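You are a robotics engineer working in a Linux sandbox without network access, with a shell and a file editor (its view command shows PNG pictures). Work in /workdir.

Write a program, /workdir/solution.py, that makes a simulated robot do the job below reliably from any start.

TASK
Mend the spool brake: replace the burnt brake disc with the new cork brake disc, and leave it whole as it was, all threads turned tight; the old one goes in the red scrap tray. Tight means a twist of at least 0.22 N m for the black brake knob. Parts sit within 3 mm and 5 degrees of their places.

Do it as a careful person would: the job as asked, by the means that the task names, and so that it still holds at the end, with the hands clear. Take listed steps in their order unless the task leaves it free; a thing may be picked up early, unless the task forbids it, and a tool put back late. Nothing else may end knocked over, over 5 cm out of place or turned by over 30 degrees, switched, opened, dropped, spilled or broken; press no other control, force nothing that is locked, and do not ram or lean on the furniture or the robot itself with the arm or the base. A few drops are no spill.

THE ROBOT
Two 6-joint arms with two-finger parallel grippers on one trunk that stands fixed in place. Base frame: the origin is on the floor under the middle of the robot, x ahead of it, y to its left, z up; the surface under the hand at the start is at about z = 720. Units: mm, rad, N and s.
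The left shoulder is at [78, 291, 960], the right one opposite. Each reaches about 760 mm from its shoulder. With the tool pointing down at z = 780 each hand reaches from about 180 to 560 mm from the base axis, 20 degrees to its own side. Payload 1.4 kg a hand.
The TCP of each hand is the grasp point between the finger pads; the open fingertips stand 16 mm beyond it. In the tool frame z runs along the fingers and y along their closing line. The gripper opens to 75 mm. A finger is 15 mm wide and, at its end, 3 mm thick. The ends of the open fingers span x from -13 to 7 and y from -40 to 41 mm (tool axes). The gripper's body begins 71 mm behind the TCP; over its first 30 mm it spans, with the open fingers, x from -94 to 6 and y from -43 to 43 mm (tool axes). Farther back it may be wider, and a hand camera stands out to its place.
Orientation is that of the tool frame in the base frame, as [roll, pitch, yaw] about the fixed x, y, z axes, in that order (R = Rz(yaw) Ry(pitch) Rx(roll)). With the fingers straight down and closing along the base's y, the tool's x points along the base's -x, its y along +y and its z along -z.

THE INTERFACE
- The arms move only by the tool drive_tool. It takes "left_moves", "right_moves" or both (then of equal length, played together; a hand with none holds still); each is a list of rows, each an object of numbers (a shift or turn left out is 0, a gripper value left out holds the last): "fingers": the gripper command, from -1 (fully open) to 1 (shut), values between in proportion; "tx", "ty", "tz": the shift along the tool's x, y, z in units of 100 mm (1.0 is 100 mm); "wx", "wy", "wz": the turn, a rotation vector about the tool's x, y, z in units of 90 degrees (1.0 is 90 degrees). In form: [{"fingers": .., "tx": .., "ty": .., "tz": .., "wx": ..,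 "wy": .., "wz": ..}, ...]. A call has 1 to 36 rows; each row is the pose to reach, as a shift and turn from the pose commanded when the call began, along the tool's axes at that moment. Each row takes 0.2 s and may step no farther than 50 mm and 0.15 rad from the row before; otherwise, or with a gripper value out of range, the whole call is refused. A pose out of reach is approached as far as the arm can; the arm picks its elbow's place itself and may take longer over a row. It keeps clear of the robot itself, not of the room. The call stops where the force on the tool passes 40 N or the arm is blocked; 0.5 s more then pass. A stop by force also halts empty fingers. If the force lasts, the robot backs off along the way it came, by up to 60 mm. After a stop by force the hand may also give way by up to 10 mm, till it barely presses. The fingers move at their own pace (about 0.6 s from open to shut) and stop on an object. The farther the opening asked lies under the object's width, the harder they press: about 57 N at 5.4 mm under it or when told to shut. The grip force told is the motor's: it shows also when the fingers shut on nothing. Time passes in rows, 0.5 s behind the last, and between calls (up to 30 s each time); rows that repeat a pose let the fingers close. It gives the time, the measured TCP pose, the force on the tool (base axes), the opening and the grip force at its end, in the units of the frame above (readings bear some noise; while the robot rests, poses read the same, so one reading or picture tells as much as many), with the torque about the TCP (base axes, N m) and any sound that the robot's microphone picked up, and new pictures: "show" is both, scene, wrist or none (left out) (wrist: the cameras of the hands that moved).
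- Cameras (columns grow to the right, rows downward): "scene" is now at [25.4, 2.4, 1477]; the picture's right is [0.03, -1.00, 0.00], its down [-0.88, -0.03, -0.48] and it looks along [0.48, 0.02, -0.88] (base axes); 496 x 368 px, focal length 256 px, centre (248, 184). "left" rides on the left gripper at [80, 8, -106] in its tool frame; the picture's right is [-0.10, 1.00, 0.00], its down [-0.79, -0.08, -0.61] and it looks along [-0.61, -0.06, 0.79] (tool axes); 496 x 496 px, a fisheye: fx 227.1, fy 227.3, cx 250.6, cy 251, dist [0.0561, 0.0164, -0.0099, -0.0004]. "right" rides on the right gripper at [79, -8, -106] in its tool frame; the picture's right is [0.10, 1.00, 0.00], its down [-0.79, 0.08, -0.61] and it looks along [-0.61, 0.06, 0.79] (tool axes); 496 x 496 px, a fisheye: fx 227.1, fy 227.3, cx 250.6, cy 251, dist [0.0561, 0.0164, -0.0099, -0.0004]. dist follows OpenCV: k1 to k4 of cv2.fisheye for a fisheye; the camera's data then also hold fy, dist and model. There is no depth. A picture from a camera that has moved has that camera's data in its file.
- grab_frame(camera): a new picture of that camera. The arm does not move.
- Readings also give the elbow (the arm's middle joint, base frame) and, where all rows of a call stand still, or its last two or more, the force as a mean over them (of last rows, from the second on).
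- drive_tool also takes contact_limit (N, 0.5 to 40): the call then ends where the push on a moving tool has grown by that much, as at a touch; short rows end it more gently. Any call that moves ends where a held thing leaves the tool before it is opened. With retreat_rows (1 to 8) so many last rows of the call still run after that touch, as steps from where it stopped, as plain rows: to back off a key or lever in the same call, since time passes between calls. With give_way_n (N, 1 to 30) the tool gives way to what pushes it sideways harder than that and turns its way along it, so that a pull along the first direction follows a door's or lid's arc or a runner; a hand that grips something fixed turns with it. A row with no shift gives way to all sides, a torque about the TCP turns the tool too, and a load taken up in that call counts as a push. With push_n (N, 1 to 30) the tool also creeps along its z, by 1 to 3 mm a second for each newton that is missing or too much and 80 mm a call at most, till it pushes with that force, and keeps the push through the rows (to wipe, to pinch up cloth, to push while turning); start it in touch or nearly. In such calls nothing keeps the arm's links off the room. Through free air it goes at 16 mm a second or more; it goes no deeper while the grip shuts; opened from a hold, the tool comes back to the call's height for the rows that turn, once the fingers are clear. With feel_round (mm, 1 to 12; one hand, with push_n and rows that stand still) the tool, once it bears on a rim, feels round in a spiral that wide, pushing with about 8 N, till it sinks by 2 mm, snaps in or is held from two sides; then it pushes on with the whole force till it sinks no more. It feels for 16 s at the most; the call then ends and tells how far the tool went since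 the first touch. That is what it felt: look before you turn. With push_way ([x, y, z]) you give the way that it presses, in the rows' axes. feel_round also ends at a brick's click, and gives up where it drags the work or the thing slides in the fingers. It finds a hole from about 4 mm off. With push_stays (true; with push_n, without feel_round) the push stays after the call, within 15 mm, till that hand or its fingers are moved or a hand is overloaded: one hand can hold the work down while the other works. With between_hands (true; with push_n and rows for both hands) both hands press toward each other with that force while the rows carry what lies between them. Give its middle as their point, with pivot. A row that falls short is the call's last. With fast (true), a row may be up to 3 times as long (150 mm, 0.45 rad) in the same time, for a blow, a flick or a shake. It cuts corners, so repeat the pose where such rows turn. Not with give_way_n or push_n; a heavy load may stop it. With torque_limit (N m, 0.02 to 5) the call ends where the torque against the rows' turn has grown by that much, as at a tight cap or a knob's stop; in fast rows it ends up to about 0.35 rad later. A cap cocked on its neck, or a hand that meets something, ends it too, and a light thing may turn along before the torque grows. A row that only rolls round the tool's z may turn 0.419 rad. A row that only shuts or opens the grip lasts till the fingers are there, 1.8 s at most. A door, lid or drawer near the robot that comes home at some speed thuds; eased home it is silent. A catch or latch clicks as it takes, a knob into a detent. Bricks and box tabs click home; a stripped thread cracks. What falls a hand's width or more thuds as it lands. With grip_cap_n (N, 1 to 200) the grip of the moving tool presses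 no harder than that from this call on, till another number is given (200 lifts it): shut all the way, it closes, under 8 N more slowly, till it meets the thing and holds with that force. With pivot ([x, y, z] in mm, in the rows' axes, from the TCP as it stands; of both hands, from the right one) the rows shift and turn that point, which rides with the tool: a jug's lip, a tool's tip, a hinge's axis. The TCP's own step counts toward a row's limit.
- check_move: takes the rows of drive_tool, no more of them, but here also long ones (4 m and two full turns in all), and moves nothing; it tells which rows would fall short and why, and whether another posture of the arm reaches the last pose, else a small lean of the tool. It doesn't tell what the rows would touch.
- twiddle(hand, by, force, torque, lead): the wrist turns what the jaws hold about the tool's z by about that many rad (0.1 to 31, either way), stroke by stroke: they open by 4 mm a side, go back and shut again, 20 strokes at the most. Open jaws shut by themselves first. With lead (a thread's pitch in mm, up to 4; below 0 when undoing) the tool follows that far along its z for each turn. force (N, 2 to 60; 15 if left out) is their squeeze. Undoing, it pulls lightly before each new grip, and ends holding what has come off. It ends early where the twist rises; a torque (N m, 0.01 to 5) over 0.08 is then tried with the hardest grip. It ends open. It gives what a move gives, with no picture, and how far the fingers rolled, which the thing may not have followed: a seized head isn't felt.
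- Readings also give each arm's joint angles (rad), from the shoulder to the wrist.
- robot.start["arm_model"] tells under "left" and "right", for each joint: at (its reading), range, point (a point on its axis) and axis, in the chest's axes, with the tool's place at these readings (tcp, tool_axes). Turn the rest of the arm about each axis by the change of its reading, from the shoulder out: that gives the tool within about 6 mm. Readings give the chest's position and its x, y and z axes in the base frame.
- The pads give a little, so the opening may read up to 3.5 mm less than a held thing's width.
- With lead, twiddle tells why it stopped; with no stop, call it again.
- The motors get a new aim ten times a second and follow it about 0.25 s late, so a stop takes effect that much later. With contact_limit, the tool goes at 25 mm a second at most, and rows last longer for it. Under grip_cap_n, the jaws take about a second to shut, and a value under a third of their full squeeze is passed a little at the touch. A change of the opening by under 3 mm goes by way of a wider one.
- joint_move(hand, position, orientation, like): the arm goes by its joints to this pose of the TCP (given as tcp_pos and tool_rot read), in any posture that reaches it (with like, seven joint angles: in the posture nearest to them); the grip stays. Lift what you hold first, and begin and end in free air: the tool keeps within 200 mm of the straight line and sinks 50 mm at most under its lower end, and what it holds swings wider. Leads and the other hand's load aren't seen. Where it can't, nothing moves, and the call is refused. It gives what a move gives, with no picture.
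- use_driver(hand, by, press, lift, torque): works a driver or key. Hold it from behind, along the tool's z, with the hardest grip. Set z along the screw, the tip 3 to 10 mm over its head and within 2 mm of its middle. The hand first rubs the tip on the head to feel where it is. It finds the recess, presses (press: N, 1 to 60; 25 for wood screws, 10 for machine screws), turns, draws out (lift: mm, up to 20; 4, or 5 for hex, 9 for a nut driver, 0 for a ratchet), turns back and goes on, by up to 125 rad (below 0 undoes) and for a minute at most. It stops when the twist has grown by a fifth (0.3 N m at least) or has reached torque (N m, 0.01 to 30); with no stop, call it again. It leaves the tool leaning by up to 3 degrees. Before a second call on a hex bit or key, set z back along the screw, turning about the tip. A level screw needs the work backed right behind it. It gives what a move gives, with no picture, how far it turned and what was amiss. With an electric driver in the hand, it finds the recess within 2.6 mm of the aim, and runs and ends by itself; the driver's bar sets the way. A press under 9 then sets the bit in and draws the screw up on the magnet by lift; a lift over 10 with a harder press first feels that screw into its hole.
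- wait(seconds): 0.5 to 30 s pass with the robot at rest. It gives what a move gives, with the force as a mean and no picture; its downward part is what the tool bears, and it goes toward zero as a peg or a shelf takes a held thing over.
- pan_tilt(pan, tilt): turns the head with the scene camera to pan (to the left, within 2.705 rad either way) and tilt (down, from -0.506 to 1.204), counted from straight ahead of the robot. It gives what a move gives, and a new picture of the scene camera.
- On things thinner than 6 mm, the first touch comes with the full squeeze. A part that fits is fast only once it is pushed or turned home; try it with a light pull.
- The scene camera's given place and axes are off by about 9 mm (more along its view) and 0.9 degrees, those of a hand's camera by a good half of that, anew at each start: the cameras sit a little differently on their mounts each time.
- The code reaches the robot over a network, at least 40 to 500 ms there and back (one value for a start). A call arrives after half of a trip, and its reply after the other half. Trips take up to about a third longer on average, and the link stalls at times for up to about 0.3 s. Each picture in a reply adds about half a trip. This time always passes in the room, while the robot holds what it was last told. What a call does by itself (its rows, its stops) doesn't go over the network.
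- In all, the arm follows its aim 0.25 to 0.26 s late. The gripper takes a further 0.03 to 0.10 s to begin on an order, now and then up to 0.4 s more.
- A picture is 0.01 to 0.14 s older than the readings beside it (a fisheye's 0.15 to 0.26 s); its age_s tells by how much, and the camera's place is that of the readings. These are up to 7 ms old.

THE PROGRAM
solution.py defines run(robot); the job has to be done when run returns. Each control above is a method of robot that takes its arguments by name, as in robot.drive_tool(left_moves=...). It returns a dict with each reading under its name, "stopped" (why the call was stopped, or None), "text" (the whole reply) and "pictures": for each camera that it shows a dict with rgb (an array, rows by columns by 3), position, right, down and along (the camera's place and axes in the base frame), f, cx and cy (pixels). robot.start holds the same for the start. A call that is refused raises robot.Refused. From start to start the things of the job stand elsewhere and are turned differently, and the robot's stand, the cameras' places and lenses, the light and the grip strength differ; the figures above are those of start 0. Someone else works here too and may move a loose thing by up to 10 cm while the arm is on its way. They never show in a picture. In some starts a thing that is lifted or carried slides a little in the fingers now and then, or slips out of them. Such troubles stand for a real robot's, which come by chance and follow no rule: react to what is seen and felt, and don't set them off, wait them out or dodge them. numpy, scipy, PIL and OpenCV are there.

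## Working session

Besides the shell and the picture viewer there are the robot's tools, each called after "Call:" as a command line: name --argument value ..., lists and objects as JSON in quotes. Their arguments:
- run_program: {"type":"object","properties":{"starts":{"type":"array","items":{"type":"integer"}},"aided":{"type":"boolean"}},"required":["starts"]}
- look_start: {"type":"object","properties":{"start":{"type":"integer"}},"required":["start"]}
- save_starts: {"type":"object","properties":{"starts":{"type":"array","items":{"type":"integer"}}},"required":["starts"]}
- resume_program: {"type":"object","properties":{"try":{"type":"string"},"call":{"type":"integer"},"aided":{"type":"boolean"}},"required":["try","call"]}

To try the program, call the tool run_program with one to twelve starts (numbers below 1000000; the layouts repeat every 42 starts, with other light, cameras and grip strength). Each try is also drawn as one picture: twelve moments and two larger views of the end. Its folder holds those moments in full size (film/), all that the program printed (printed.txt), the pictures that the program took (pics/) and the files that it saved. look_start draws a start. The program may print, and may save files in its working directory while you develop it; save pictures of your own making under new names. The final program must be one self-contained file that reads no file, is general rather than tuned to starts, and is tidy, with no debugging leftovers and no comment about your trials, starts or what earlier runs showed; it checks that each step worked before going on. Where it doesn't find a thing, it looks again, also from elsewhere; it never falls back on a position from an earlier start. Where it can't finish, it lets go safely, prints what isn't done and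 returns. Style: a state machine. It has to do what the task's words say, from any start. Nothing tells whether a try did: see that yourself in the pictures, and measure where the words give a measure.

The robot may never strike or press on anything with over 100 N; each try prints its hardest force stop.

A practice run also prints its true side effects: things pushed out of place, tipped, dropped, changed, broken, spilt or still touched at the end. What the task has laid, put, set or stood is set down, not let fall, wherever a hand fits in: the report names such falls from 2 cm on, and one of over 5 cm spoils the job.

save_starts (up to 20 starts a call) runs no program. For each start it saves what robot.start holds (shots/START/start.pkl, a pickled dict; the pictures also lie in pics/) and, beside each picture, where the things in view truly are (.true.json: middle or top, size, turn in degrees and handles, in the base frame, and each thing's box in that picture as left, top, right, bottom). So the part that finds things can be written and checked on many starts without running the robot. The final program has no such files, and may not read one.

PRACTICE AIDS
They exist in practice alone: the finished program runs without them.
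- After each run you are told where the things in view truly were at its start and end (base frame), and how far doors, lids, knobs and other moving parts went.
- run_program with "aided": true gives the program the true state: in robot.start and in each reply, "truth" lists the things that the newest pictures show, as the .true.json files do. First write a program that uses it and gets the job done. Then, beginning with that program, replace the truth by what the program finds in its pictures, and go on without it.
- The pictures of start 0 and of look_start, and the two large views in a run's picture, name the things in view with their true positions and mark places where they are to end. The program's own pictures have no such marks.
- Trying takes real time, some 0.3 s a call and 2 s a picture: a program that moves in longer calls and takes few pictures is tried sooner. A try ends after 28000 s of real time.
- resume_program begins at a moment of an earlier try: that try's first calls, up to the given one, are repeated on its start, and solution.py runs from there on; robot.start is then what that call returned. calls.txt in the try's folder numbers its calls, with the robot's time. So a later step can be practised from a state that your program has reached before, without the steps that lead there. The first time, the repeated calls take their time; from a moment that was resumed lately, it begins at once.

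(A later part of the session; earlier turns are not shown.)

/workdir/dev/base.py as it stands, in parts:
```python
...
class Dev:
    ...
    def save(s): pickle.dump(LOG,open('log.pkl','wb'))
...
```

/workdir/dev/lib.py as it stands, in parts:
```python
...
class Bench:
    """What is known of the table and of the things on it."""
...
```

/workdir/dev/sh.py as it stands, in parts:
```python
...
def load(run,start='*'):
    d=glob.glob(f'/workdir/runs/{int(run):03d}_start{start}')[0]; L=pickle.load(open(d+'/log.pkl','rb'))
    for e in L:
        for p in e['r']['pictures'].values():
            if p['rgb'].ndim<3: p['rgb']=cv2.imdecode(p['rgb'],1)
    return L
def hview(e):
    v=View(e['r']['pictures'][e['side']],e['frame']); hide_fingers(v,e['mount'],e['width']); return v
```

Call:
run_program --starts '[2099,2016,2019,2022,2025,2028,2031,2034]' --aided true

```text
start 2099: the program ran to its end; ended at 818 s after 250 calls; force stops 0; side effects: none; picture: runs/054_start2099/film.png
truly, at the start (base frame, mm): orange spindle stand middle [364.0, -94.0, 761.0], turned -49.0 degrees; new cork brake disc middle [281.0, 172.0, 745.0], turned -99.0 degrees; grey spool hub middle [364.0, -94.0, 762.0], turned -49.0 degrees; red spring bush middle [364.0, -94.0, 786.0], turned -49.0 degrees; black brake knob middle [364.0, -94.0, 804.0], turned -49.0 degrees; brake scrap top [406.0, -337.0, 724.0], turned -100.0 degrees; peg board middle [299.0, 126.0, 735.0], turned -99.0 degrees; red scrap tray middle [406.0, -337.0, 735.0], turned -100.0 degrees; spool brake leaflet middle [589.0, -19.0, 853.0], turned -87.0 degrees; blue work t-shirt middle [332.0, -542.0, 768.0]; grey laundry tray middle [310.0, -550.0, 750.0], turned 180.0 degrees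; folded blue t-shirt middle [327.0, 418.0, 749.0], turned -89.0 degrees
truly, at the end (base frame, mm): orange spindle stand middle [364.0, -94.0, 761.0], turned -49.0 degrees; grey spool hub middle [363.0, -94.0, 762.0], turned 84.0 degrees; red spring bush middle [363.0, -94.0, 786.0], turned -147.0 degrees; black brake knob middle [364.0, -94.0, 804.0], turned 38.0 degrees; burnt brake disc middle [406.0, -340.0, 727.0], turned -90.0 degrees; brake scrap top [406.0, -337.0, 724.0], turned -100.0 degrees; blue work t-shirt middle [332.0, -542.0, 768.0]; folded blue t-shirt middle [327.0, 418.0, 749.0], turned -89.0 degrees; grey laundry tray middle [310.0, -550.0, 750.0], turned 180.0 degrees; folded blue t-shirt middle [332.0, 422.0, 729.0], turned -91.0 degrees; red scrap tray middle [406.0, -337.0, 735.0], turned -100.0 degrees; red towel middle [598.0, -582.0, 735.0]

start 2016: the program ran to its end; ended at 758 s after 261 calls; force stops 0; side effects: none; picture: runs/054_start2016/film.png
truly, at the start (base frame, mm): orange spindle stand middle [416.0, -6.0, 761.0], turned -130.0 degrees; new cork brake disc middle [339.0, 273.0, 745.0], turned -89.0 degrees; grey spool hub middle [416.0, -6.0, 762.0], turned -130.0 degrees; red spring bush middle [416.0, -6.0, 786.0], turned -130.0 degrees; black brake knob middle [416.0, -6.0, 804.0], turned -130.0 degrees; brake scrap top [429.0, -202.0, 724.0], turned -93.0 degrees; red scrap tray middle [429.0, -202.0, 735.0], turned -93.0 degrees; peg board middle [365.0, 231.0, 735.0], turned -89.0 degrees; blue work t-shirt middle [382.0, -442.0, 768.0]; spool brake leaflet middle [680.0, -71.0, 853.0], turned -100.0 degrees; grey laundry tray middle [360.0, -450.0, 750.0], turned 180.0 degrees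; folded blue t-shirt middle [377.0, 518.0, 749.0], turned -89.0 degrees
truly, at the end (base frame, mm): orange spindle stand middle [415.0, -6.0, 761.0], turned -131.0 degrees; grey spool hub middle [416.0, -6.0, 762.0], turned -93.0 degrees; red spring bush middle [415.0, -6.0, 786.0], turned -63.0 degrees; black brake knob middle [415.0, -6.0, 804.0], turned -76.0 degrees; burnt brake disc middle [428.0, -199.0, 727.0], turned -153.0 degrees; brake scrap top [428.0, -199.0, 724.0], turned -93.0 degrees; blue work t-shirt middle [382.0, -442.0, 768.0]; folded blue t-shirt middle [377.0, 518.0, 749.0], turned -89.0 degrees; folded blue t-shirt middle [382.0, 522.0, 729.0], turned -91.0 degrees; grey laundry tray middle [360.0, -450.0, 750.0], turned 180.0 degrees; peg board middle [365.0, 231.0, 735.0], turned -89.0 degrees; red scrap tray middle [428.0, -199.0, 735.0], turned -93.0 degrees

start 2019: the program ran to its end; ended at 721 s after 241 calls; force stops 0; side effects: none; picture: runs/054_start2019/film.png
truly, at the start (base frame, mm): orange spindle stand middle [480.0, -98.0, 761.0], turned -52.0 degrees; new cork brake disc middle [452.0, 181.0, 745.0], turned -93.0 degrees; grey spool hub middle [480.0, -98.0, 762.0], turned -52.0 degrees; black brake knob middle [480.0, -98.0, 804.0], turned -52.0 degrees; brake scrap top [467.0, -321.0, 724.0], turned -79.0 degrees; red scrap tray middle [467.0, -321.0, 735.0], turned -79.0 degrees; peg board middle [475.0, 137.0, 735.0], turned -93.0 degrees
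truly, at the end (base frame, mm): orange spindle stand middle [480.0, -98.0, 761.0], turned -52.0 degrees; new cork brake disc middle [480.0, -99.0, 741.0], turned -175.0 degrees; grey spool hub middle [479.0, -98.0, 762.0], turned -50.0 degrees; red spring bush middle [479.0, -98.0, 786.0], turned -52.0 degrees; black brake knob middle [480.0, -98.0, 804.0], turned 4.0 degrees; burnt brake disc middle [467.0, -327.0, 727.0], turned -83.0 degrees; brake scrap top [467.0, -329.0, 724.0], turned -79.0 degrees; blue work t-shirt middle [532.0, -542.0, 768.0]; grey laundry tray middle [510.0, -550.0, 750.0], turned 180.0 degrees; red scrap tray middle [467.0, -329.0, 735.0], turned -79.0 degrees; folded blue t-shirt middle [527.0, 417.0, 749.0], turned -89.0 degrees; folded blue t-shirt middle [532.0, 422.0, 729.0], turned -91.0 degrees

start 2022: the program ran to its end; ended at 839 s after 253 calls; force stops 0; side effects: none; picture: runs/054_start2022/film.png
truly, at the start (base frame, mm): orange spindle stand middle [455.0, -86.0, 761.0], turned -109.0 degrees; new cork brake disc middle [409.0, 225.0, 745.0], turned -86.0 degrees; grey spool hub middle [455.0, -86.0, 762.0], turned -109.0 degrees; red spring bush middle [455.0, -86.0, 786.0], turned -109.0 degrees; black brake knob middle [455.0, -86.0, 804.0], turned -109.0 degrees; brake scrap top [464.0, -272.0, 724.0], turned -91.0 degrees; red scrap tray middle [464.0, -272.0, 735.0], turned -91.0 degrees; peg board middle [437.0, 183.0, 735.0], turned -86.0 degrees; blue work t-shirt middle [432.0, -492.0, 768.0]; grey laundry tray middle [410.0, -500.0, 750.0], turned 180.0 degrees
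truly, at the end (base frame, mm): orange spindle stand middle [455.0, -86.0, 761.0], turned -109.0 degrees; new cork brake disc middle [455.0, -86.0, 741.0], turned -121.0 degrees; grey spool hub middle [454.0, -86.0, 762.0], turned -107.0 degrees; red spring bush middle [455.0, -86.0, 786.0], turned -165.0 degrees; black brake knob middle [455.0, -86.0, 804.0], turned -68.0 degrees; burnt brake disc middle [465.0, -269.0, 727.0], turned -135.0 degrees; brake scrap top [463.0, -265.0, 724.0], turned -91.0 degrees; blue work t-shirt middle [432.0, -492.0, 768.0]; folded blue t-shirt middle [427.0, 468.0, 749.0], turned -89.0 degrees; grey laundry tray middle [410.0, -500.0, 750.0], turned 180.0 degrees; folded blue t-shirt middle [432.0, 472.0, 729.0], turned -91.0 degrees; red scrap tray middle [463.0, -265.0, 735.0], turned -91.0 degrees; peg board middle [437.0, 183.0, 735.0], turned -86.0 degrees

start 2025: the program ran to its end; ended at 840 s after 274 calls; force stops 0; side effects: none; picture: runs/054_start2025/film.png
truly, at the start (base frame, mm): orange spindle stand middle [246.0, -76.0, 761.0], turned -65.0 degrees; new cork brake disc middle [272.0, 203.0, 745.0], turned -101.0 degrees; grey spool hub middle [246.0, -76.0, 762.0], turned -65.0 degrees; red spring bush middle [246.0, -76.0, 786.0], turned -65.0 degrees; black brake knob middle [246.0, -76.0, 804.0], turned -65.0 degrees; brake scrap top [248.0, -291.0, 724.0], turned -87.0 degrees; peg board middle [288.0, 156.0, 735.0], turned -101.0 degrees; red scrap tray middle [248.0, -291.0, 735.0], turned -87.0 degrees; blue work t-shirt middle [332.0, -492.0, 768.0]; grey laundry tray middle [310.0, -500.0, 750.0], turned 180.0 degrees; spool brake leaflet middle [641.0, -12.0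, 853.0], turned -92.0 degrees
truly, at the end (base frame, mm): orange spindle stand middle [245.0, -77.0, 761.0], turned -65.0 degrees; grey spool hub middle [245.0, -77.0, 762.0], turned -136.0 degrees; red spring bush middle [245.0, -77.0, 786.0], turned -106.0 degrees; black brake knob middle [245.0, -77.0, 804.0], turned -16.0 degrees; burnt brake disc middle [249.0, -301.0, 727.0], turned -98.0 degrees; brake scrap top [248.0, -301.0, 724.0], turned -87.0 degrees; blue work t-shirt middle [332.0, -492.0, 768.0]; folded blue t-shirt middle [327.0, 468.0, 749.0], turned -89.0 degrees; grey laundry tray middle [310.0, -500.0, 750.0], turned 180.0 degrees; folded blue t-shirt middle [332.0, 472.0, 729.0], turned -91.0 degrees; red scrap tray middle [248.0, -301.0, 735.0], turned -87.0 degrees; peg board middle [288.0, 156.0, 735.0], turned -101.0 degrees; red towel middle [599.0, -532.0, 735.0]

start 2028: the program ran to its end; ended at 705 s after 237 calls; force stops 0; side effects: none; picture: runs/054_start2028/film.png
truly, at the start (base frame, mm): orange spindle stand middle [419.0, 199.0, 761.0], turned -9.0 degrees; new cork brake disc middle [209.0, 398.0, 745.0], turned -42.0 degrees; grey spool hub middle [419.0, 199.0, 762.0], turned -9.0 degrees; red spring bush middle [419.0, 199.0, 786.0], turned -9.0 degrees; black brake knob middle [419.0, 199.0, 804.0], turned -9.0 degrees; brake scrap top [615.0, 88.0, 724.0], turned -33.0 degrees; peg board middle [257.0, 388.0, 735.0], turned -42.0 degrees; spool brake leaflet middle [672.0, 445.0, 853.0], turned -52.0 degrees; folded blue t-shirt middle [77.0, 597.0, 749.0], turned -44.0 degrees; red scrap tray middle [615.0, 88.0, 735.0], turned -33.0 degrees; folded blue t-shirt middle [78.0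, 604.0, 729.0], turned -46.0 degrees
truly, at the end (base frame, mm): orange spindle stand middle [419.0, 199.0, 761.0], turned -10.0 degrees; grey spool hub middle [419.0, 199.0, 762.0], turned -14.0 degrees; red spring bush middle [419.0, 198.0, 786.0], turned -10.0 degrees; black brake knob middle [419.0, 199.0, 804.0], turned 29.0 degrees; burnt brake disc middle [611.0, 91.0, 727.0], turned -13.0 degrees; brake scrap top [615.0, 89.0, 724.0], turned -33.0 degrees; peg board middle [257.0, 388.0, 735.0], turned -42.0 degrees; folded blue t-shirt middle [77.0, 597.0, 749.0], turned -44.0 degrees; folded blue t-shirt middle [78.0, 604.0, 729.0], turned -46.0 degrees; yellow tray middle [343.0, 767.0, 735.0], turned -135.0 degrees

start 2031: the program ran to its end; ended at 674 s after 228 calls; force stops 0; side effects: none; picture: runs/054_start2031/film.png
truly, at the start (base frame, mm): orange spindle stand middle [452.0, 207.0, 761.0], turned -44.0 degrees; new cork brake disc middle [214.0, 393.0, 745.0], turned -42.0 degrees; grey spool hub middle [452.0, 207.0, 762.0], turned -44.0 degrees; red spring bush middle [452.0, 207.0, 786.0], turned -44.0 degrees; black brake knob middle [452.0, 207.0, 804.0], turned -44.0 degrees; brake scrap top [603.0, 75.0, 724.0], turned -62.0 degrees; peg board middle [262.0, 383.0, 735.0], turned -42.0 degrees; folded blue t-shirt middle [77.0, 597.0, 749.0], turned -44.0 degrees; folded blue t-shirt middle [78.0, 604.0, 729.0], turned -46.0 degrees; spool brake leaflet middle [687.0, 394.0, 853.0], turned -43.0 degrees; red scrap tray middle [603.0, 75.0, 735.0], turned -62.0 degrees; yellow tray middle [343.0, 767.0, 735.0], turned -135.0 degrees
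truly, at the end (base frame, mm): orange spindle stand middle [453.0, 207.0, 761.0], turned -44.0 degrees; grey spool hub middle [453.0, 207.0, 762.0], turned -44.0 degrees; red spring bush middle [452.0, 207.0, 786.0], turned -45.0 degrees; black brake knob middle [453.0, 207.0, 804.0], turned -20.0 degrees; burnt brake disc middle [601.0, 74.0, 727.0], turned -52.0 degrees; brake scrap top [603.0, 75.0, 724.0], turned -62.0 degrees; peg board middle [262.0, 383.0, 735.0], turned -42.0 degrees; folded blue t-shirt middle [77.0, 597.0, 749.0], turned -44.0 degrees; folded blue t-shirt middle [78.0, 604.0, 729.0], turned -46.0 degrees; yellow tray middle [343.0, 767.0, 735.0], turned -135.0 degrees

start 2034: the program ran to its end; ended at 811 s after 244 calls; force stops 0; side effects: none; picture: runs/054_start2034/film.png
truly, at the start (base frame, mm): orange spindle stand middle [489.0, 27.0, 761.0], turned -62.0 degrees; new cork brake disc middle [360.0, 278.0, 745.0], turned -89.0 degrees; grey spool hub middle [489.0, 27.0, 762.0], turned -62.0 degrees; red spring bush middle [489.0, 27.0, 786.0], turned -62.0 degrees; black brake knob middle [489.0, 27.0, 804.0], turned -62.0 degrees; brake scrap top [364.0, -167.0, 724.0], turned -89.0 degrees; peg board middle [386.0, 236.0, 735.0], turned -89.0 degrees; red scrap tray middle [364.0, -167.0, 735.0], turned -89.0 degrees; folded blue t-shirt middle [426.0, 518.0, 749.0], turned -89.0 degrees; folded blue t-shirt middle [432.0, 522.0, 729.0], turned -91.0 degrees; spool brake leaflet middle [735.0, 44.0, 853.0], turned -98.0 degrees
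truly, at the end (base frame, mm): orange spindle stand middle [484.0, 29.0, 761.0], turned -61.0 degrees; grey spool hub middle [484.0, 29.0, 762.0], turned -61.0 degrees; red spring bush middle [484.0, 29.0, 786.0], turned 116.0 degrees; black brake knob middle [484.0, 29.0, 804.0], turned -55.0 degrees; burnt brake disc middle [370.0, -173.0, 727.0], turned -77.0 degrees; brake scrap top [367.0, -173.0, 724.0], turned -89.0 degrees; blue work t-shirt middle [433.0, -442.0, 768.0]; folded blue t-shirt middle [426.0, 518.0, 749.0], turned -89.0 degrees; grey laundry tray middle [410.0, -450.0, 750.0], turned 180.0 degrees; folded blue t-shirt middle [432.0, 522.0, 729.0], turned -91.0 degrees; peg board middle [386.0, 236.0, 735.0], turned -89.0 degrees; red scrap tray middle [367.0, -173.0, 735.0], turned -89.0 degrees
```

```bash
cd /workdir; for d in runs/054_*; do echo "== $d"; grep -E "EDGE|FOOLED|TROUBLE|PRINT|stopped|text:|search|Traceback" $d/out.txt | grep -v "torque\|twist" | cut -c1-190; done
```

```text
== runs/054_start2016
  3    6 STATE search_part
 66  239   EDGE knob [240.3 -14.4 719.4]
 75  265 TROUBLE the bush is not between the fingers
 87  290   EDGE bush [242.6  80.5 717. ]
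100  321   EDGE hub [304.6 -82.9 710.7]
127  381   FOOLED by [-22.6 -61.3  -0. ]
147  422   FOOLED by [85.5 -8.9 -1.9]
174  490   FOOLED by [54.1 53.1  0.2]
== runs/054_start2019
  3    7 STATE search_part
 69  251   EDGE knob [394.2   8.8 718.5]
 81  279   EDGE bush [ 575.  -180.6  719.3]
 93  307   EDGE hub [ 378.1 -187.4  717.6]
143  435   FOOLED by [48.9 46.6 -2.1]
== runs/054_start2022
  3    7 STATE search_part
 69  273   EDGE knob [247.2 -78.  717.2]
 80  311   EDGE bush [ 251.2 -196.6  728.9]
 92  352   EDGE hub [232.   36.4 719.4]
120  428   FOOLED by [ 72.4 -34.6  -3. ]
129  458 TROUBLE the stand is not in sight
131  461 STATE search_stand
156  524   FOOLED by [88.8  2.  -5.9]
169  556   FOOLED by [84.4 37.2 -0.6]
== runs/054_start2025
  3    7 STATE search_part
 69  261   EDGE knob [ 344.9 -149.6  721.9]
 80  288   EDGE bush [ 413.1 -102.   723.4]
 91  323   EDGE hub [386.1 -46.  721.6]
 98  347    stopped: stopped in row 13 (right hand): the held thing left the tool; the commanded pose is now the measured one
 98  347 TROUBLE stopped in row 13 (right hand): the held thing left the tool; the commanded pose is now the measured one
100  350 STATE search_part
137  442   FOOLED by [53.3 14.8  2.2]
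155  483   FOOLED by [-45.3  81.2   0.2]
166  508 TROUBLE the bush does not line up with the spindle
174  523 TROUBLE the bush does not line up with the spindle
185  545   FOOLED by [39.3 91.3  1.1]
== runs/054_start2028
  3    7 STATE search_part
 67  247   EDGE knob [272.1 199.7 717. ]
 77  271   EDGE bush [406.3  73.1 717.6]
 87  296   EDGE hub [449.2 339.9 716.9]
114  362   FOOLED by [ 60.6 -12.8  -0.9]
122  379    stopped: stopped in row 7 (left hand): the held thing left the tool; the commanded pose is now the measured one
122  379 TROUBLE stopped in row 7 (left hand): the held thing left the tool; the commanded pose is now the measured one
124  381 STATE search_part
140  415   FOOLED by [ 56.4 -28.4  -2. ]
== runs/054_start2031
  3    7 STATE search_part
 66  240   EDGE knob [270.2 176.4 717.1]
 76  263   EDGE bush [364.7 112.2 720.9]
 86  287   EDGE hub [446.8  31.8 721.6]
114  355   FOOLED by [ 34.6 -47.9  -2.7]
132  393   FOOLED by [ 48.  -42.4  -2.4]
146  421   FOOLED by [ 66.9 -37.7  -1.9]
== runs/054_start2034
  3    7 STATE search_part
 67  257   EDGE knob [ 232.  -186.3  724.3]
 79  300   EDGE bush [265.3  32.2 717.3]
 87  329    stopped: stopped in row 13 (left hand): the held thing left the tool; the commanded pose is now the measured one
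 87  329 TROUBLE stopped in row 13 (left hand): the held thing left the tool; the commanded pose is now the measured one
 89  333 STATE search_part
102  367   EDGE hub [344.  -13.1 719.4]
132  454   FOOLED by [-12.5  91.9  -1.1]
149  494   FOOLED by [85.4 -6.7 -0.1]
== runs/054_start2099
  3    7 STATE search_part
 69  266   EDGE knob [232.5 -21.3 718.8]
 71  275 TROUBLE the bush does not show on the stand
 73  279 STATE search_part
 87  324   EDGE bush [ 233.9 -186.1  721.2]
 98  361   EDGE hub [ 235.9 -298.2  715.8]
125  431   FOOLED by [14.5 41.6 -1. ]
142  474   FOOLED by [41.2 -1.9 -3. ]
162  523 TROUBLE the bush is not on its seat
164  526 STATE search_part
```

```bash
cd /workdir; awk '$1>=118 && $1<=156' runs/054_start2022/out.txt | cut -c1-220; echo ======; awk '$1>=154 && $1<=186' runs/054_start2025/out.txt | cut -c1-220
```

```text
120  428   let go cork disc TRUE [0, 0, 18] t0 y-121
120  428   seated cork disc True q0.85 TRUE [0, 0, 18] t0 y-121
120  428 STATE fit_hub
120  428   FOOLED by [ 72.4 -34.6  -3. ]
122  440    part hub q0.14 [-219.6  119.9    2.1] slant 0.4 TRUE [-217, 115, 0] t0 y-73
123  443    part hub q0.87 [-223.2  118.2    2.4] slant 0.4 TRUE [-217, 115, 0] t0 y-73
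123  443  route hub right lean 0.0 cost 7 veer 0 to [444.6 -85.4] off [-11.1  -3.5   3.5] [-1.4 -0.6 -0.6] mount True
124  445    part hub q0.91 [-223.5  118.6    2.5] slant 0.6 TRUE [-217, 115, 0] t0 y-73
124  445   home miss [-0.4 -0.6 -1.4] F [-0.3  0.   1. ] lag [-0.  -1.5 -1.1]
125  447    part hub q0.99 [-223.6  119.2    3. ] slant 0.5 TRUE [-217, 115, 0] t0 y-73
125  447   home miss [ 0.5 -0.3  0.1] F [0.2 0.1 1.1] lag [ 0.5 -2.4 -1.5]
127  452    load hub q0.98 w 47.8 [ 0.7  0.4 29.3] -0.4 at [-225.2  117.    29.7] TRUE [-219, 115, 26] t1 y-72
128  455    load hub q1.00 w 47.8 [ 0.6  0.4 29.6] 0.1 at [ 3.1  0.1 97.2] TRUE [4, 1, 96] t0 y-119
129  458    load hub q1.00 w 47.8 [ 0.6  0.4 29.5] -0.1 at [-3.4  0.2 89.6] TRUE [-2, 0, 89] t1 y-120
129  458 TROUBLE the stand is not in sight
131  461 STATE search_stand
132  463    load hub q1.00 w 47.8 [ 0.5  0.5 29.6] 0.0 at [-48.2 -21.1 148.4] TRUE [-48, -21, 148] t1 y-108
133  465    load hub q0.97 w 47.8 [ 0.7  0.3 29.4] 0.6 at [-25.1 -69.2 148.3] TRUE [-26, -67, 148] t1 y-115
133  465 STATE fit_hub
134  470    load hub q0.97 w 47.8 [ 0.7  0.4 29.3] -0.8 at [-130.2   65.    43.9] TRUE [-124, 59, 37] t1 y-89
138  480   let go hub TRUE [-124, 54, 0] t0 y-89
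138  480    part hub q1.00 [-130.2   58.9    6.4] slant 1.1 TRUE [-124, 54, 0] t0 y-89
138  480 STATE fit_hub
139  482    part hub q1.00 [-129.    60.8    7. ] slant 1.1 TRUE [-124, 54, 0] t0 y-89
139  482  route hub right lean 13.0 cost 1 veer 0 to [444.6 -85.4] off [-16.    0.5   8.6] [-2.1 -1.5 -0.4] mount True
140  484    part hub q1.00 [-129.    60.7    6.7] slant 1.1 TRUE [-124, 54, 0] t0 y-89
140  484   home miss [ 0.1 -1.3 -4.9] F [ 0.4 -0.4  1.7] lag [ 1.4 -2.7 -2.2]
141  487    part hub q0.99 [-128.8   60.9    7.2] slant 1.1 TRUE [-124, 54, 0] t0 y-89
142  489    part hub q0.99 [-129.8   60.5    7.1] slant 1.2 TRUE [-124, 54, 0] t0 y-89
143  492    part hub q1.00 [-129.6   61.3    7.3] slant 1.1 TRUE [-124, 54, 0] t0 y-89
143  492   home miss [-0.4  0.5 -0.3] F [-0.4 -0.2  0.6] lag [ 0.1 -3.1 -2.3]
145  496    load hub q0.94 w 48.0 [ 3.9  0.4 31.4] 12.1 at [-132.2   57.5   33.1] TRUE [-127, 51, 26] t1 y-89
146  499    load hub q1.00 w 48.0 [ 3.7  0.3 31.5] 12.1 at [-0.3 -0.8 98.7] TRUE [3, -4, 92] t2 y-106
147  502    load hub q0.99 w 48.0 [ 3.7  0.3 31.5] 12.1 at [-1.1  0.8 89.6] TRUE [0, 0, 88] t1 y-107
147  502   home miss [0.4 0.4 1.5] F [ 1.4  0.3 -0.5] lag [1.3 0.1 3.6]
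153  519    load hub q0.92 w 48.0 [ 3.9  0.3 31.4] 11.8 at [-0.1  0.8 24.8] TRUE [0, 0, 24] t1 y-107
153  519   lower hub [ 0.4  0.2 24.5] F [-2.2  0.   2.5] TRUE [0, 0, 24] t1 y-107
156  524   let go hub TRUE [0, 0, 24] t0 y-107
156  524   seated hub True q0.97 TRUE [0, 0, 24] t0 y-107
156  524 STATE fit_bush
156  524   FOOLED by [88.8  2.  -5.9]
======
155  483   let go hub TRUE [0, 0, 24] t0 y-136
155  483   seated hub True q0.75 TRUE [0, 0, 24] t0 y-136
155  483 STATE fit_bush
155  483   FOOLED by [-45.3  81.2   0.2]
156  487    part bush q1.00 [175.3 -34.6  -6.6] slant 1.6 TRUE [166, -35, 0] t0 y-89
157  489    part bush q1.00 [169.  -35.    0.4] slant 2.1 TRUE [166, -35, 0] t0 y-89
157  489  route bush left lean 25.0 cost 7 veer 0 to [240.6 -69.4] off [ 0.5 26.9 -5.8] [3.2 1.3 1. ] mount True
158  490    part bush q1.00 [167.9 -35.7   1.5] slant 2.0 TRUE [166, -35, 0] t0 y-89
158  490   home miss [-0.9  1.3 -0.3] F [1.4 0.1 1.1] lag [ 4.5  1.7 -3.5]
159  492    part bush q1.00 [167.5 -36.3   1.8] slant 1.7 TRUE [166, -35, 0] t0 y-89
159  492   home miss [-0.4 -0.1  0.8] F [-0.2  0.4  0.8] lag [ 4.4  2.  -3. ]
161  496    load bush q1.00 w 30.2 [ 4.1 -0.3 21.8] 24.1 at [166.6 -33.5  27.3] TRUE [164, -32, 26] t1 y-89
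162  500    load bush q0.78 w 30.2 [ 4.9 -0.  18. ] 18.6 at [ -4.    4.7 100.5] TRUE [-2, 5, 96] t1 y-129
163  501    load bush q0.72 w 30.2 [6.7 0.3 9.8] 5.1 at [ -1.6   3.4 102. ] TRUE [1, -2, 92] t4 y-130
164  503    load bush q1.00 w 30.2 [ 4.4 -0.3 21.5] 23.6 at [-0.8 -3.6 79.6] TRUE [2, -5, 82] t18 y-131
165  506    load bush q0.78 w 30.2 [ 5.2  0.1 16.5] 16.7 at [-0.2  0.1 98.3] TRUE [-3, -1, 90] t1 y-130
166  508    load bush q0.98 w 30.2 [ 3.9 -0.4 22.2] 23.1 at [-0.8 -1.8 85.8] TRUE [2, -1, 88] t7 y-129
166  508   home miss [-1.   4.4  3.1] F [-0.5  0.   0.3] lag [ 7.1  0.2 -3.3]
166  508 TROUBLE the bush does not line up with the spindle
169  513 STATE fit_bush
170  515    load bush q0.76 w 30.2 [ 5.4  0.  15.2] 14.1 at [ -4.7   5.5 103.2] TRUE [-3, 4, 96] t1 y-129
171  516    load bush q0.99 w 30.2 [ 3.6 -0.4 22.6] 22.3 at [-1.3 -4.6 88. ] TRUE [2, -3, 90] t8 y-130
172  519    load bush q0.76 w 30.2 [ 5.7  0.2 15. ] 15.4 at [  1.    3.2 101. ] TRUE [0, 0, 94] t1 y-130
173  520    load bush q1.00 w 30.2 [ 4.4 -0.3 21.4] 23.4 at [-0.3 -1.8 82.5] TRUE [4, -1, 83] t8 y-129
174  523    load bush q0.77 w 30.2 [ 5.4  0.1 16. ] 16.2 at [ 1.1  2.7 97.8] TRUE [0, 0, 91] t0 y-130
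174  523   home miss [ 2.5 -4.2 -5.4] F [-0.4 -1.5  1.2] lag [ 4.5  0.3 -3.3]
174  523 TROUBLE the bush does not line up with the spindle
177  528 STATE fit_bush
178  530    load bush q0.78 w 30.2 [ 3.7 -0.5 22.2] 22.9 at [-4.5 -1.5 96.3] TRUE [-2, 0, 98] t7 y-105
179  532    load bush q0.71 w 30.2 [ 3.9 -0.4 22. ] 23.6 at [ 1.  -2.  94.1] TRUE [1, -1, 92] t1 y-104
180  535    load bush q0.76 w 30.2 [ 3.8 -0.5 22. ] 23.2 at [-0.5  0.2 90.1] TRUE [1, 1, 90] t1 y-104
180  535   home miss [ 0.3 -0.4  1. ] F [ 0.9 -0.2  0.7] lag [ 4.7  0.2 -3. ]
182  541   lower bush [-1.4 -1.8 59.8] F [ 0.1 -0.5  1.5] TRUE [0, -1, 60] t0 y-105
185  545   let go bush TRUE [0, 0, 60] t0 y-105
185  545   seated bush True q0.98 TRUE [0, 0, 60] t0 y-105
185  545 STATE fit_knob
185  545   FOOLED by [39.3 91.3  1.1]
```

```bash
cd /workdir; awk '($1>=60 && $1<=88) || ($1>=140 && $1<=185)' runs/054_start2099/out.txt | cut -c1-220; cat dev/ov.sh dev/sh.py dev/mont.py 2>/dev/null | head -80
```

```text
 63  251   lifts True F [ 0.3  0.2 -0.7]
 64  252    load knob q0.73 w 41.7 [ 0.3  0.  21.2] -8.0 at [  0.3   0.  100.9] TRUE [-1, 0, 100] t1 y-68
 64  252 STATE park_knob
 65  256    load knob q0.98 w 41.7 [ 0.2  0.  20.9] -7.2 at [-119.6   60.9   48.4] TRUE [-116, 57, 47] t2 y-81
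 69  266   let go knob TRUE [-117, 56, 0] t0 y-81
 69  266    part knob q0.94 [-122.6   60.4    1.1] slant 1.4 TRUE [-117, 56, 0] t0 y-81
 69  266   EDGE knob [232.5 -21.3 718.8]
 69  266 STATE park_bush
 71  275   seated bush False q1.00 TRUE [0, 0, 60] t0 y-49
 71  275 TROUBLE the bush does not show on the stand
 73  279 STATE search_part
 74  283 STATE park_bush
 76  297   seated bush True q0.98 TRUE [0, 0, 60] t0 y-49
 76  297  route bush left lean 19.0 cost 29 veer 0 to [ 265.7 -149.4] off [17.   9.7  2.3] [ 1.2 -1.8 -1.4] mount True
 77  300   home miss [1.6 1.4 1.8] F [ 1.4 -0.6  0. ] lag [-1.2 -0.7 -2. ]
 80  306   home miss [-0.5 -0.8 -0. ] F [ 0.  -1.5  0.3] lag [-1.2  1.3 -4. ]
 82  310    load bush q1.00 w 30.7 [ 2.9 -0.4 21.8] 18.9 at [-2.4  1.8 97. ] TRUE [-2, 3, 96] t1 y-49
 83  314    load bush q1.00 w 30.7 [ 3.2 -0.3 21.1] 19.8 at [-130.   -91.1   49.2] TRUE [-123, -89, 46] t1 y-91
 87  324   let go bush TRUE [-125, -88, 0] t0 y-92
 87  324    part bush q1.00 [-131.7  -88.7    3. ] slant 1.7 TRUE [-125, -88, 0] t0 y-92
 87  324   EDGE bush [ 233.9 -186.1  721.2]
 87  324 STATE park_hub
142  474   let go hub TRUE [0, 0, 24] t0 y83
142  474   seated hub True q1.00 TRUE [0, 0, 24] t0 y83
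142  474 STATE fit_bush
142  474   FOOLED by [41.2 -1.9 -3. ]
143  477    part bush q0.35 [-124.4  -89.2    1.3] slant 0.2 TRUE [-125, -88, 0] t0 y-92
144  479    part bush q1.00 [-129.3  -87.4   -1.7] slant 1.7 TRUE [-125, -88, 0] t0 y-92
145  482    part bush q1.00 [-127.5  -92.1   -3.6] slant 2.5 TRUE [-125, -88, 0] t0 y-92
146  485    part bush q1.00 [-130.6  -88.1   -3.2] slant 3.5 TRUE [-125, -88, 0] t0 y-92
147  488    part bush q1.00 [-128.3  -93.1   -4. ] slant 2.0 TRUE [-125, -88, 0] t0 y-92
147  488  route bush right lean -26.0 cost 20 veer 0 to [380.6 -89.4] off [21.  -8.   2.2] [-2.7  2.9  2.3] mount True
148  490    part bush q1.00 [-128.5  -92.4   -4.6] slant 1.2 TRUE [-125, -88, 0] t0 y-92
148  490   home miss [-0.2 -0.8 -1.7] F [-0.3 -0.8  0.4] lag [-1.  -0.6 -2.2]
149  492    part bush q1.00 [-128.8  -91.7   -4.9] slant 1.6 TRUE [-125, -88, 0] t0 y-92
150  494    part bush q1.00 [-128.9  -91.3   -5. ] slant 1.7 TRUE [-125, -88, 0] t0 y-92
150  494   home miss [1.  0.8 0.7] F [ 0.3 -0.4  0.6] lag [-0.9  0.9 -2.3]
152  498    load bush q1.00 w 30.3 [-3.9  0.2 21.5] -26.0 at [-129.3  -91.9   25.3] TRUE [-126, -88, 29] t0 y-92
153  502    load bush q1.00 w 30.3 [-3.8  0.1 21.2] -26.2 at [  0.7  -0.8 102.7] TRUE [0, 6, 104] t2 y-146
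154  504    load bush q1.00 w 30.3 [-3.7  0.2 21. ] -26.1 at [ 0.6  2.2 93.9] TRUE [0, 2, 91] t3 y-146
155  506    load bush q1.00 w 30.3 [-3.6  0.2 21. ] -26.1 at [ 1.  -0.9 91.4] TRUE [1, -1, 89] t3 y-147
155  506   home miss [-1.2  0.9 -0.9] F [0.3 0.2 0.7] lag [-2.2 -0.5 -4.5]
159  518    load bush q1.00 w 30.3 [-3.2  0.1 20.4] -25.9 at [-0.2 -0.1 64.2] TRUE [0, 0, 61] t4 y-147
159  518   lower bush [-0.   0.  64.5] F [-1.4 -1.2  3. ] TRUE [0, 0, 61] t4 y-147
162  523   let go bush TRUE [0, 0, 60] t0 y-147
162  523   seated bush False q1.00 TRUE [0, 0, 60] t0 y-147
162  523 TROUBLE the bush is not on its seat
164  526 STATE search_part
165  529   seated bush True q1.00 TRUE [0, 0, 60] t0 y-147
165  529 STATE fit_knob
167  541    part knob q0.19 [-121.9   54.8   -1.4] slant 1.3 TRUE [-117, 56, 0] t0 y-81
167  541  route knob left lean 19.0 cost 4 veer -12 to [380.6 -89.4] off [14.9  8.   1.7] [ 1.8 -2.1 -1.6] mount True
168  544    part knob q0.85 [-122.7   54.8    0.3] slant 1.2 TRUE [-117, 56, 0] t0 y-81
168  544   home miss [-1.7  0.4  2. ] F [ 1.2 -2.6 -0.4] lag [-1.7  0.1 -2.1]
169  546    part knob q0.88 [-122.8   54.     0.7] slant 0.8 TRUE [-117, 56, 0] t0 y-81
169  546   home miss [-0.6  0.7 -1. ] F [0.8 0.7 0.5] lag [-2.1  1.4 -3.4]
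171  550    load knob q0.82 w 42.2 [ 5.2 -0.4 26. ] 18.2 at [-125.1   56.6   27.2] TRUE [-120, 59, 27] t1 y-81
172  553    load knob q0.88 w 42.2 [ 5.  -0.5 26.2] 17.8 at [ -1.9  -0.3 101.8] TRUE [-1, 0, 101] t1 y-60
173  557    load knob q0.90 w 42.2 [ 4.8 -0.3 26.5] 17.9 at [ 2.2  0.2 94.4] TRUE [1, -1, 94] t3 y-15
174  560    load knob q0.85 w 42.1 [ 4.9 -0.5 26.4] 17.9 at [-1.5  1.1 89.6] TRUE [-2, 2, 89] t2 y-60
175  564    load knob q0.78 w 42.1 [ 4.9 -0.3 26.2] 17.7 at [ 0.6 -0.7 99.1] TRUE [5, -1, 99] t1 y-105
177  569    load knob q0.85 w 42.1 [ 5.1 -0.2 26.2] 18.0 at [ 0.8  0.1 87.4] TRUE [-4, 0, 87] t2 y-15
178  572    load knob q0.88 w 42.1 [ 4.9 -0.3 26.3] 17.9 at [-0.9 -0.3 82.5] TRUE [-3, -1, 82] t1 y-15
179  574    load knob q0.88 w 42.1 [ 5.  -0.2 26.3] 18.0 at [-0.5 -0.9 83.9] TRUE [-2, -2, 83] t1 y-15
180  577    load knob q0.90 w 42.1 [ 4.9 -0.2 26.4] 18.0 at [ 0.  -0.2 86.3] TRUE [-2, -1, 86] t1 y-15
180  577   home miss [ 0.1  0.2 -1.6] F [ 0.2 -0.2  0.4] lag [ 0.1  1.1 -1.2]
183  583   lifts False F [-6.1  5.2 -6.9]
185  592   lifts False F [-4.3  4.4 -5.9]
#!/bin/bash
for d in /workdir/runs/$1*; do echo "== ${d##*/} $(grep -c . $d/calls.txt)"; grep -h "TROUBLE\|stopped\|wrench\|seated.*False\|text:\|PRINT\|Error" $d/out.txt | grep -v "torque grew\|TROUBLE stopped" | cut -c1-140 | awk '!s[substr($0,10,50)]++' | head -${2:-8}; done
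from lib import *
import pickle,json
from vis import mont,zoom
np.set_printoptions(precision=2,suppress=True,linewidth=200)
def shot(s):
    d=pickle.load(open(f'/workdir/shots/{s}/start.pkl','rb')); T={}
    for c in ('scene','left','right'):
        for t in json.load(open(f'/workdir/shots/{s}/pics/000_{c}.true.json'))['things']: T[t['name']]=t
    return d,T
def up(a): return np.ascontiguousarray(np.clip(a[::-1,::-1]*170,0,255).astype(np.uint8))
import glob
def load(run,start='*'):
    d=glob.glob(f'/workdir/runs/{int(run):03d}_start{start}')[0]; L=pickle.load(open(d+'/log.pkl','rb'))
    for e in L:
        for p in e['r']['pictures'].values():
            if p['rgb'].ndim<3: p['rgb']=cv2.imdecode(p['rgb'],1)
    return L
def hview(e):
    v=View(e['r']['pictures'][e['side']],e['frame']); hide_fingers(v,e['mount'],e['width']); return v
import sys
from PIL import Image, ImageDraw
# usage: mont.py cols scale [crop l,t,r,b|-] files...
cols=int(sys.argv[1]); sc=float(sys.argv[2]); crop=sys.argv[3]; fs=sys.argv[4:]
ims=[Image.open(f).convert('RGB') for f in fs]
if crop!='-': ims=[i.crop(tuple(map(int,crop.split(',')))) for i in ims]
ims=[i.resize((int(i.width*sc),int(i.height*sc)),Image.LANCZOS) for i in ims]
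w=max(i.width for i in ims);h=max(i.height for i in ims)
W=Image.new('RGB',(w*cols,h*((len(ims)+cols-1)//cols)))
for k,i in enumerate(ims):
    ImageDraw.Draw(i).text((3,3),'/'.join(fs[k].split('/')[-3:]).replace('pics/',''),fill=(0,255,0))
    W.paste(i,((k%cols)*w,(k//cols)*h))
W.save('/workdir/dev/m.png')
```

```bash
cd /workdir/dev; cat vis.py; cat > m1.py <<'EOF'
from sh import *
L=load(54,2025); B=Bench(); ims=[]
for c in (161,162,163,164,165,170):
    e=L[c]; v=hview(e); im=np.uint8(v.rgb).copy()
    ims.append(im)
L2=load(54,2022)
for c in (128,129): ims.append(np.uint8(hview(L2[c]).rgb).copy())
from PIL import Image
W=np.vstack([np.hstack(ims[:4]),np.hstack(ims[4:8])]); Image.fromarray(W).save('m.png')
EOF
python3 m1.py
```

```text
from base import *
import cv2
from scipy import ndimage as ndi
from scipy.optimize import least_squares
class Cam:
    def __init__(s,p):
        s.rgb=np.asarray(p['rgb']); s.f=np.array([p['f'],p.get('fy',p['f'])]); s.c=np.array([p['cx'],p['cy']]); s.k=np.array(p['dist']) if 'dist' in p else None
        s.pos=np.array(p['position'],float); s.R=Rot.from_matrix(np.array([p['right'],p['down'],p['along']]).T).as_matrix()
    def proj(s,X):
        X=np.asarray(X,float)
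        if s.k is None: return X[...,:2]/X[...,2:]*s.f+s.c
        r=np.hypot(X[...,0],X[...,1])+1e-9; t=np.arctan2(r,X[...,2]); t2=t*t
        td=t*(1+t2*(s.k[0]+t2*(s.k[1]+t2*(s.k[2]+t2*s.k[3]))))
        return X[...,:2]*(td/r)[...,None]*s.f+s.c
    def ray(s,uv):
        m=(np.asarray(uv,float)-s.c)/s.f
        if s.k is None: d=np.concatenate([m,np.ones(m.shape[:-1]+(1,))],-1); return d/np.linalg.norm(d,axis=-1,keepdims=True)
        td=np.linalg.norm(m,axis=-1)+1e-9; t=td.copy()
        for i in range(8):
            t2=t*t; t=td/(1+t2*(s.k[0]+t2*(s.k[1]+t2*(s.k[2]+t2*s.k[3]))))
        return np.concatenate([m*(np.sin(t)/td)[...,None],np.cos(t)[...,None]],-1)
    def w2p(s,X): return s.proj((np.asarray(X,float)-s.pos)@s.R)
    def plane(s,uv,z):
        d=s.ray(uv)@s.R.T; return s.pos+d*((z-s.pos[2])/d[...,2])[...,None]
def mont(ims,cols,fn='/workdir/dev/m.png',labels=None):
    h=max(i.shape[0] for i in ims); w=max(i.shape[1] for i in ims)
    W=np.zeros((h*((len(ims)+cols-1)//cols),w*cols,3),np.uint8)
    for k,i in enumerate(ims):
        i=np.ascontiguousarray(i if i.ndim==3 else np.dstack([i]*3)).astype(np.uint8)
        if labels: cv2.putText(i,str(labels[k]),(3,12),0,0.4,(0,255,0),1)
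        W[(k//cols)*h:(k//cols)*h+i.shape[0],(k%cols)*w:(k%cols)*w+i.shape[1]]=i
    cv2.imwrite(fn,W[...,::-1])
def zoom(rgb,c,half,sc,pts=None,gain=1.0):
    M=np.array([[sc,0,(half-c[0])*sc],[0,sc,(half-c[1])*sc]],float)
    im=cv2.warpAffine(rgb,M,(int(2*half*sc),)*2,flags=cv2.INTER_CUBIC)
    if gain!=1: im=(255*(np.clip(im,0,255)/255.)**(1/gain)).astype(np.uint8)
    for P,col in (pts or []):
        for p in np.reshape(P,(-1,2)):
            q=M[:,:2]@p+M[:,2]
            if np.all(np.abs(q)<1e4): cv2.circle(im,(int(round(q[0])),int(round(q[1]))),1,col,-1)
    return im
def find_edges(img,uv,n,reach,floor):
    """strongest rise of img along n; returns offset, strength"""
    s=np.arange(-reach-2,reach+2.01,0.5); t=np.c_[-n[:,1],n[:,0]]
    prof=0
    for a in (-1,0,1):
        P=uv[:,None]+s[None,:,None]*n[:,None]+a*t[:,None]
        prof=prof+ndi.map_coordinates(img,[P[...,1],P[...,0]],order=1,mode='nearest')/3
    g=ndi.gaussian_filter1d(prof,1.5,axis=1,order=1,mode='nearest')*2
    w=g*np.exp(-0.5*(s/(reach*1.0))**2); w[:,:4]=w[:,-4:]=-1e9
    peak=(g>=np.roll(g,1,1))&(g>np.roll(g,-1,1)); w[~peak]=-1e9
    k=np.clip(w.argmax(1),1,len(s)-2); i=np.arange(len(uv)); a,b,c=g[i,k-1],g[i,k],g[i,k+1]
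    off=s[k]+0.5*np.clip(0.5*(a-c)/np.minimum(a-2*b+c,-1e-9),-1,1)
    return off,(w[i,k]>-1e8)&(b>floor),b
```

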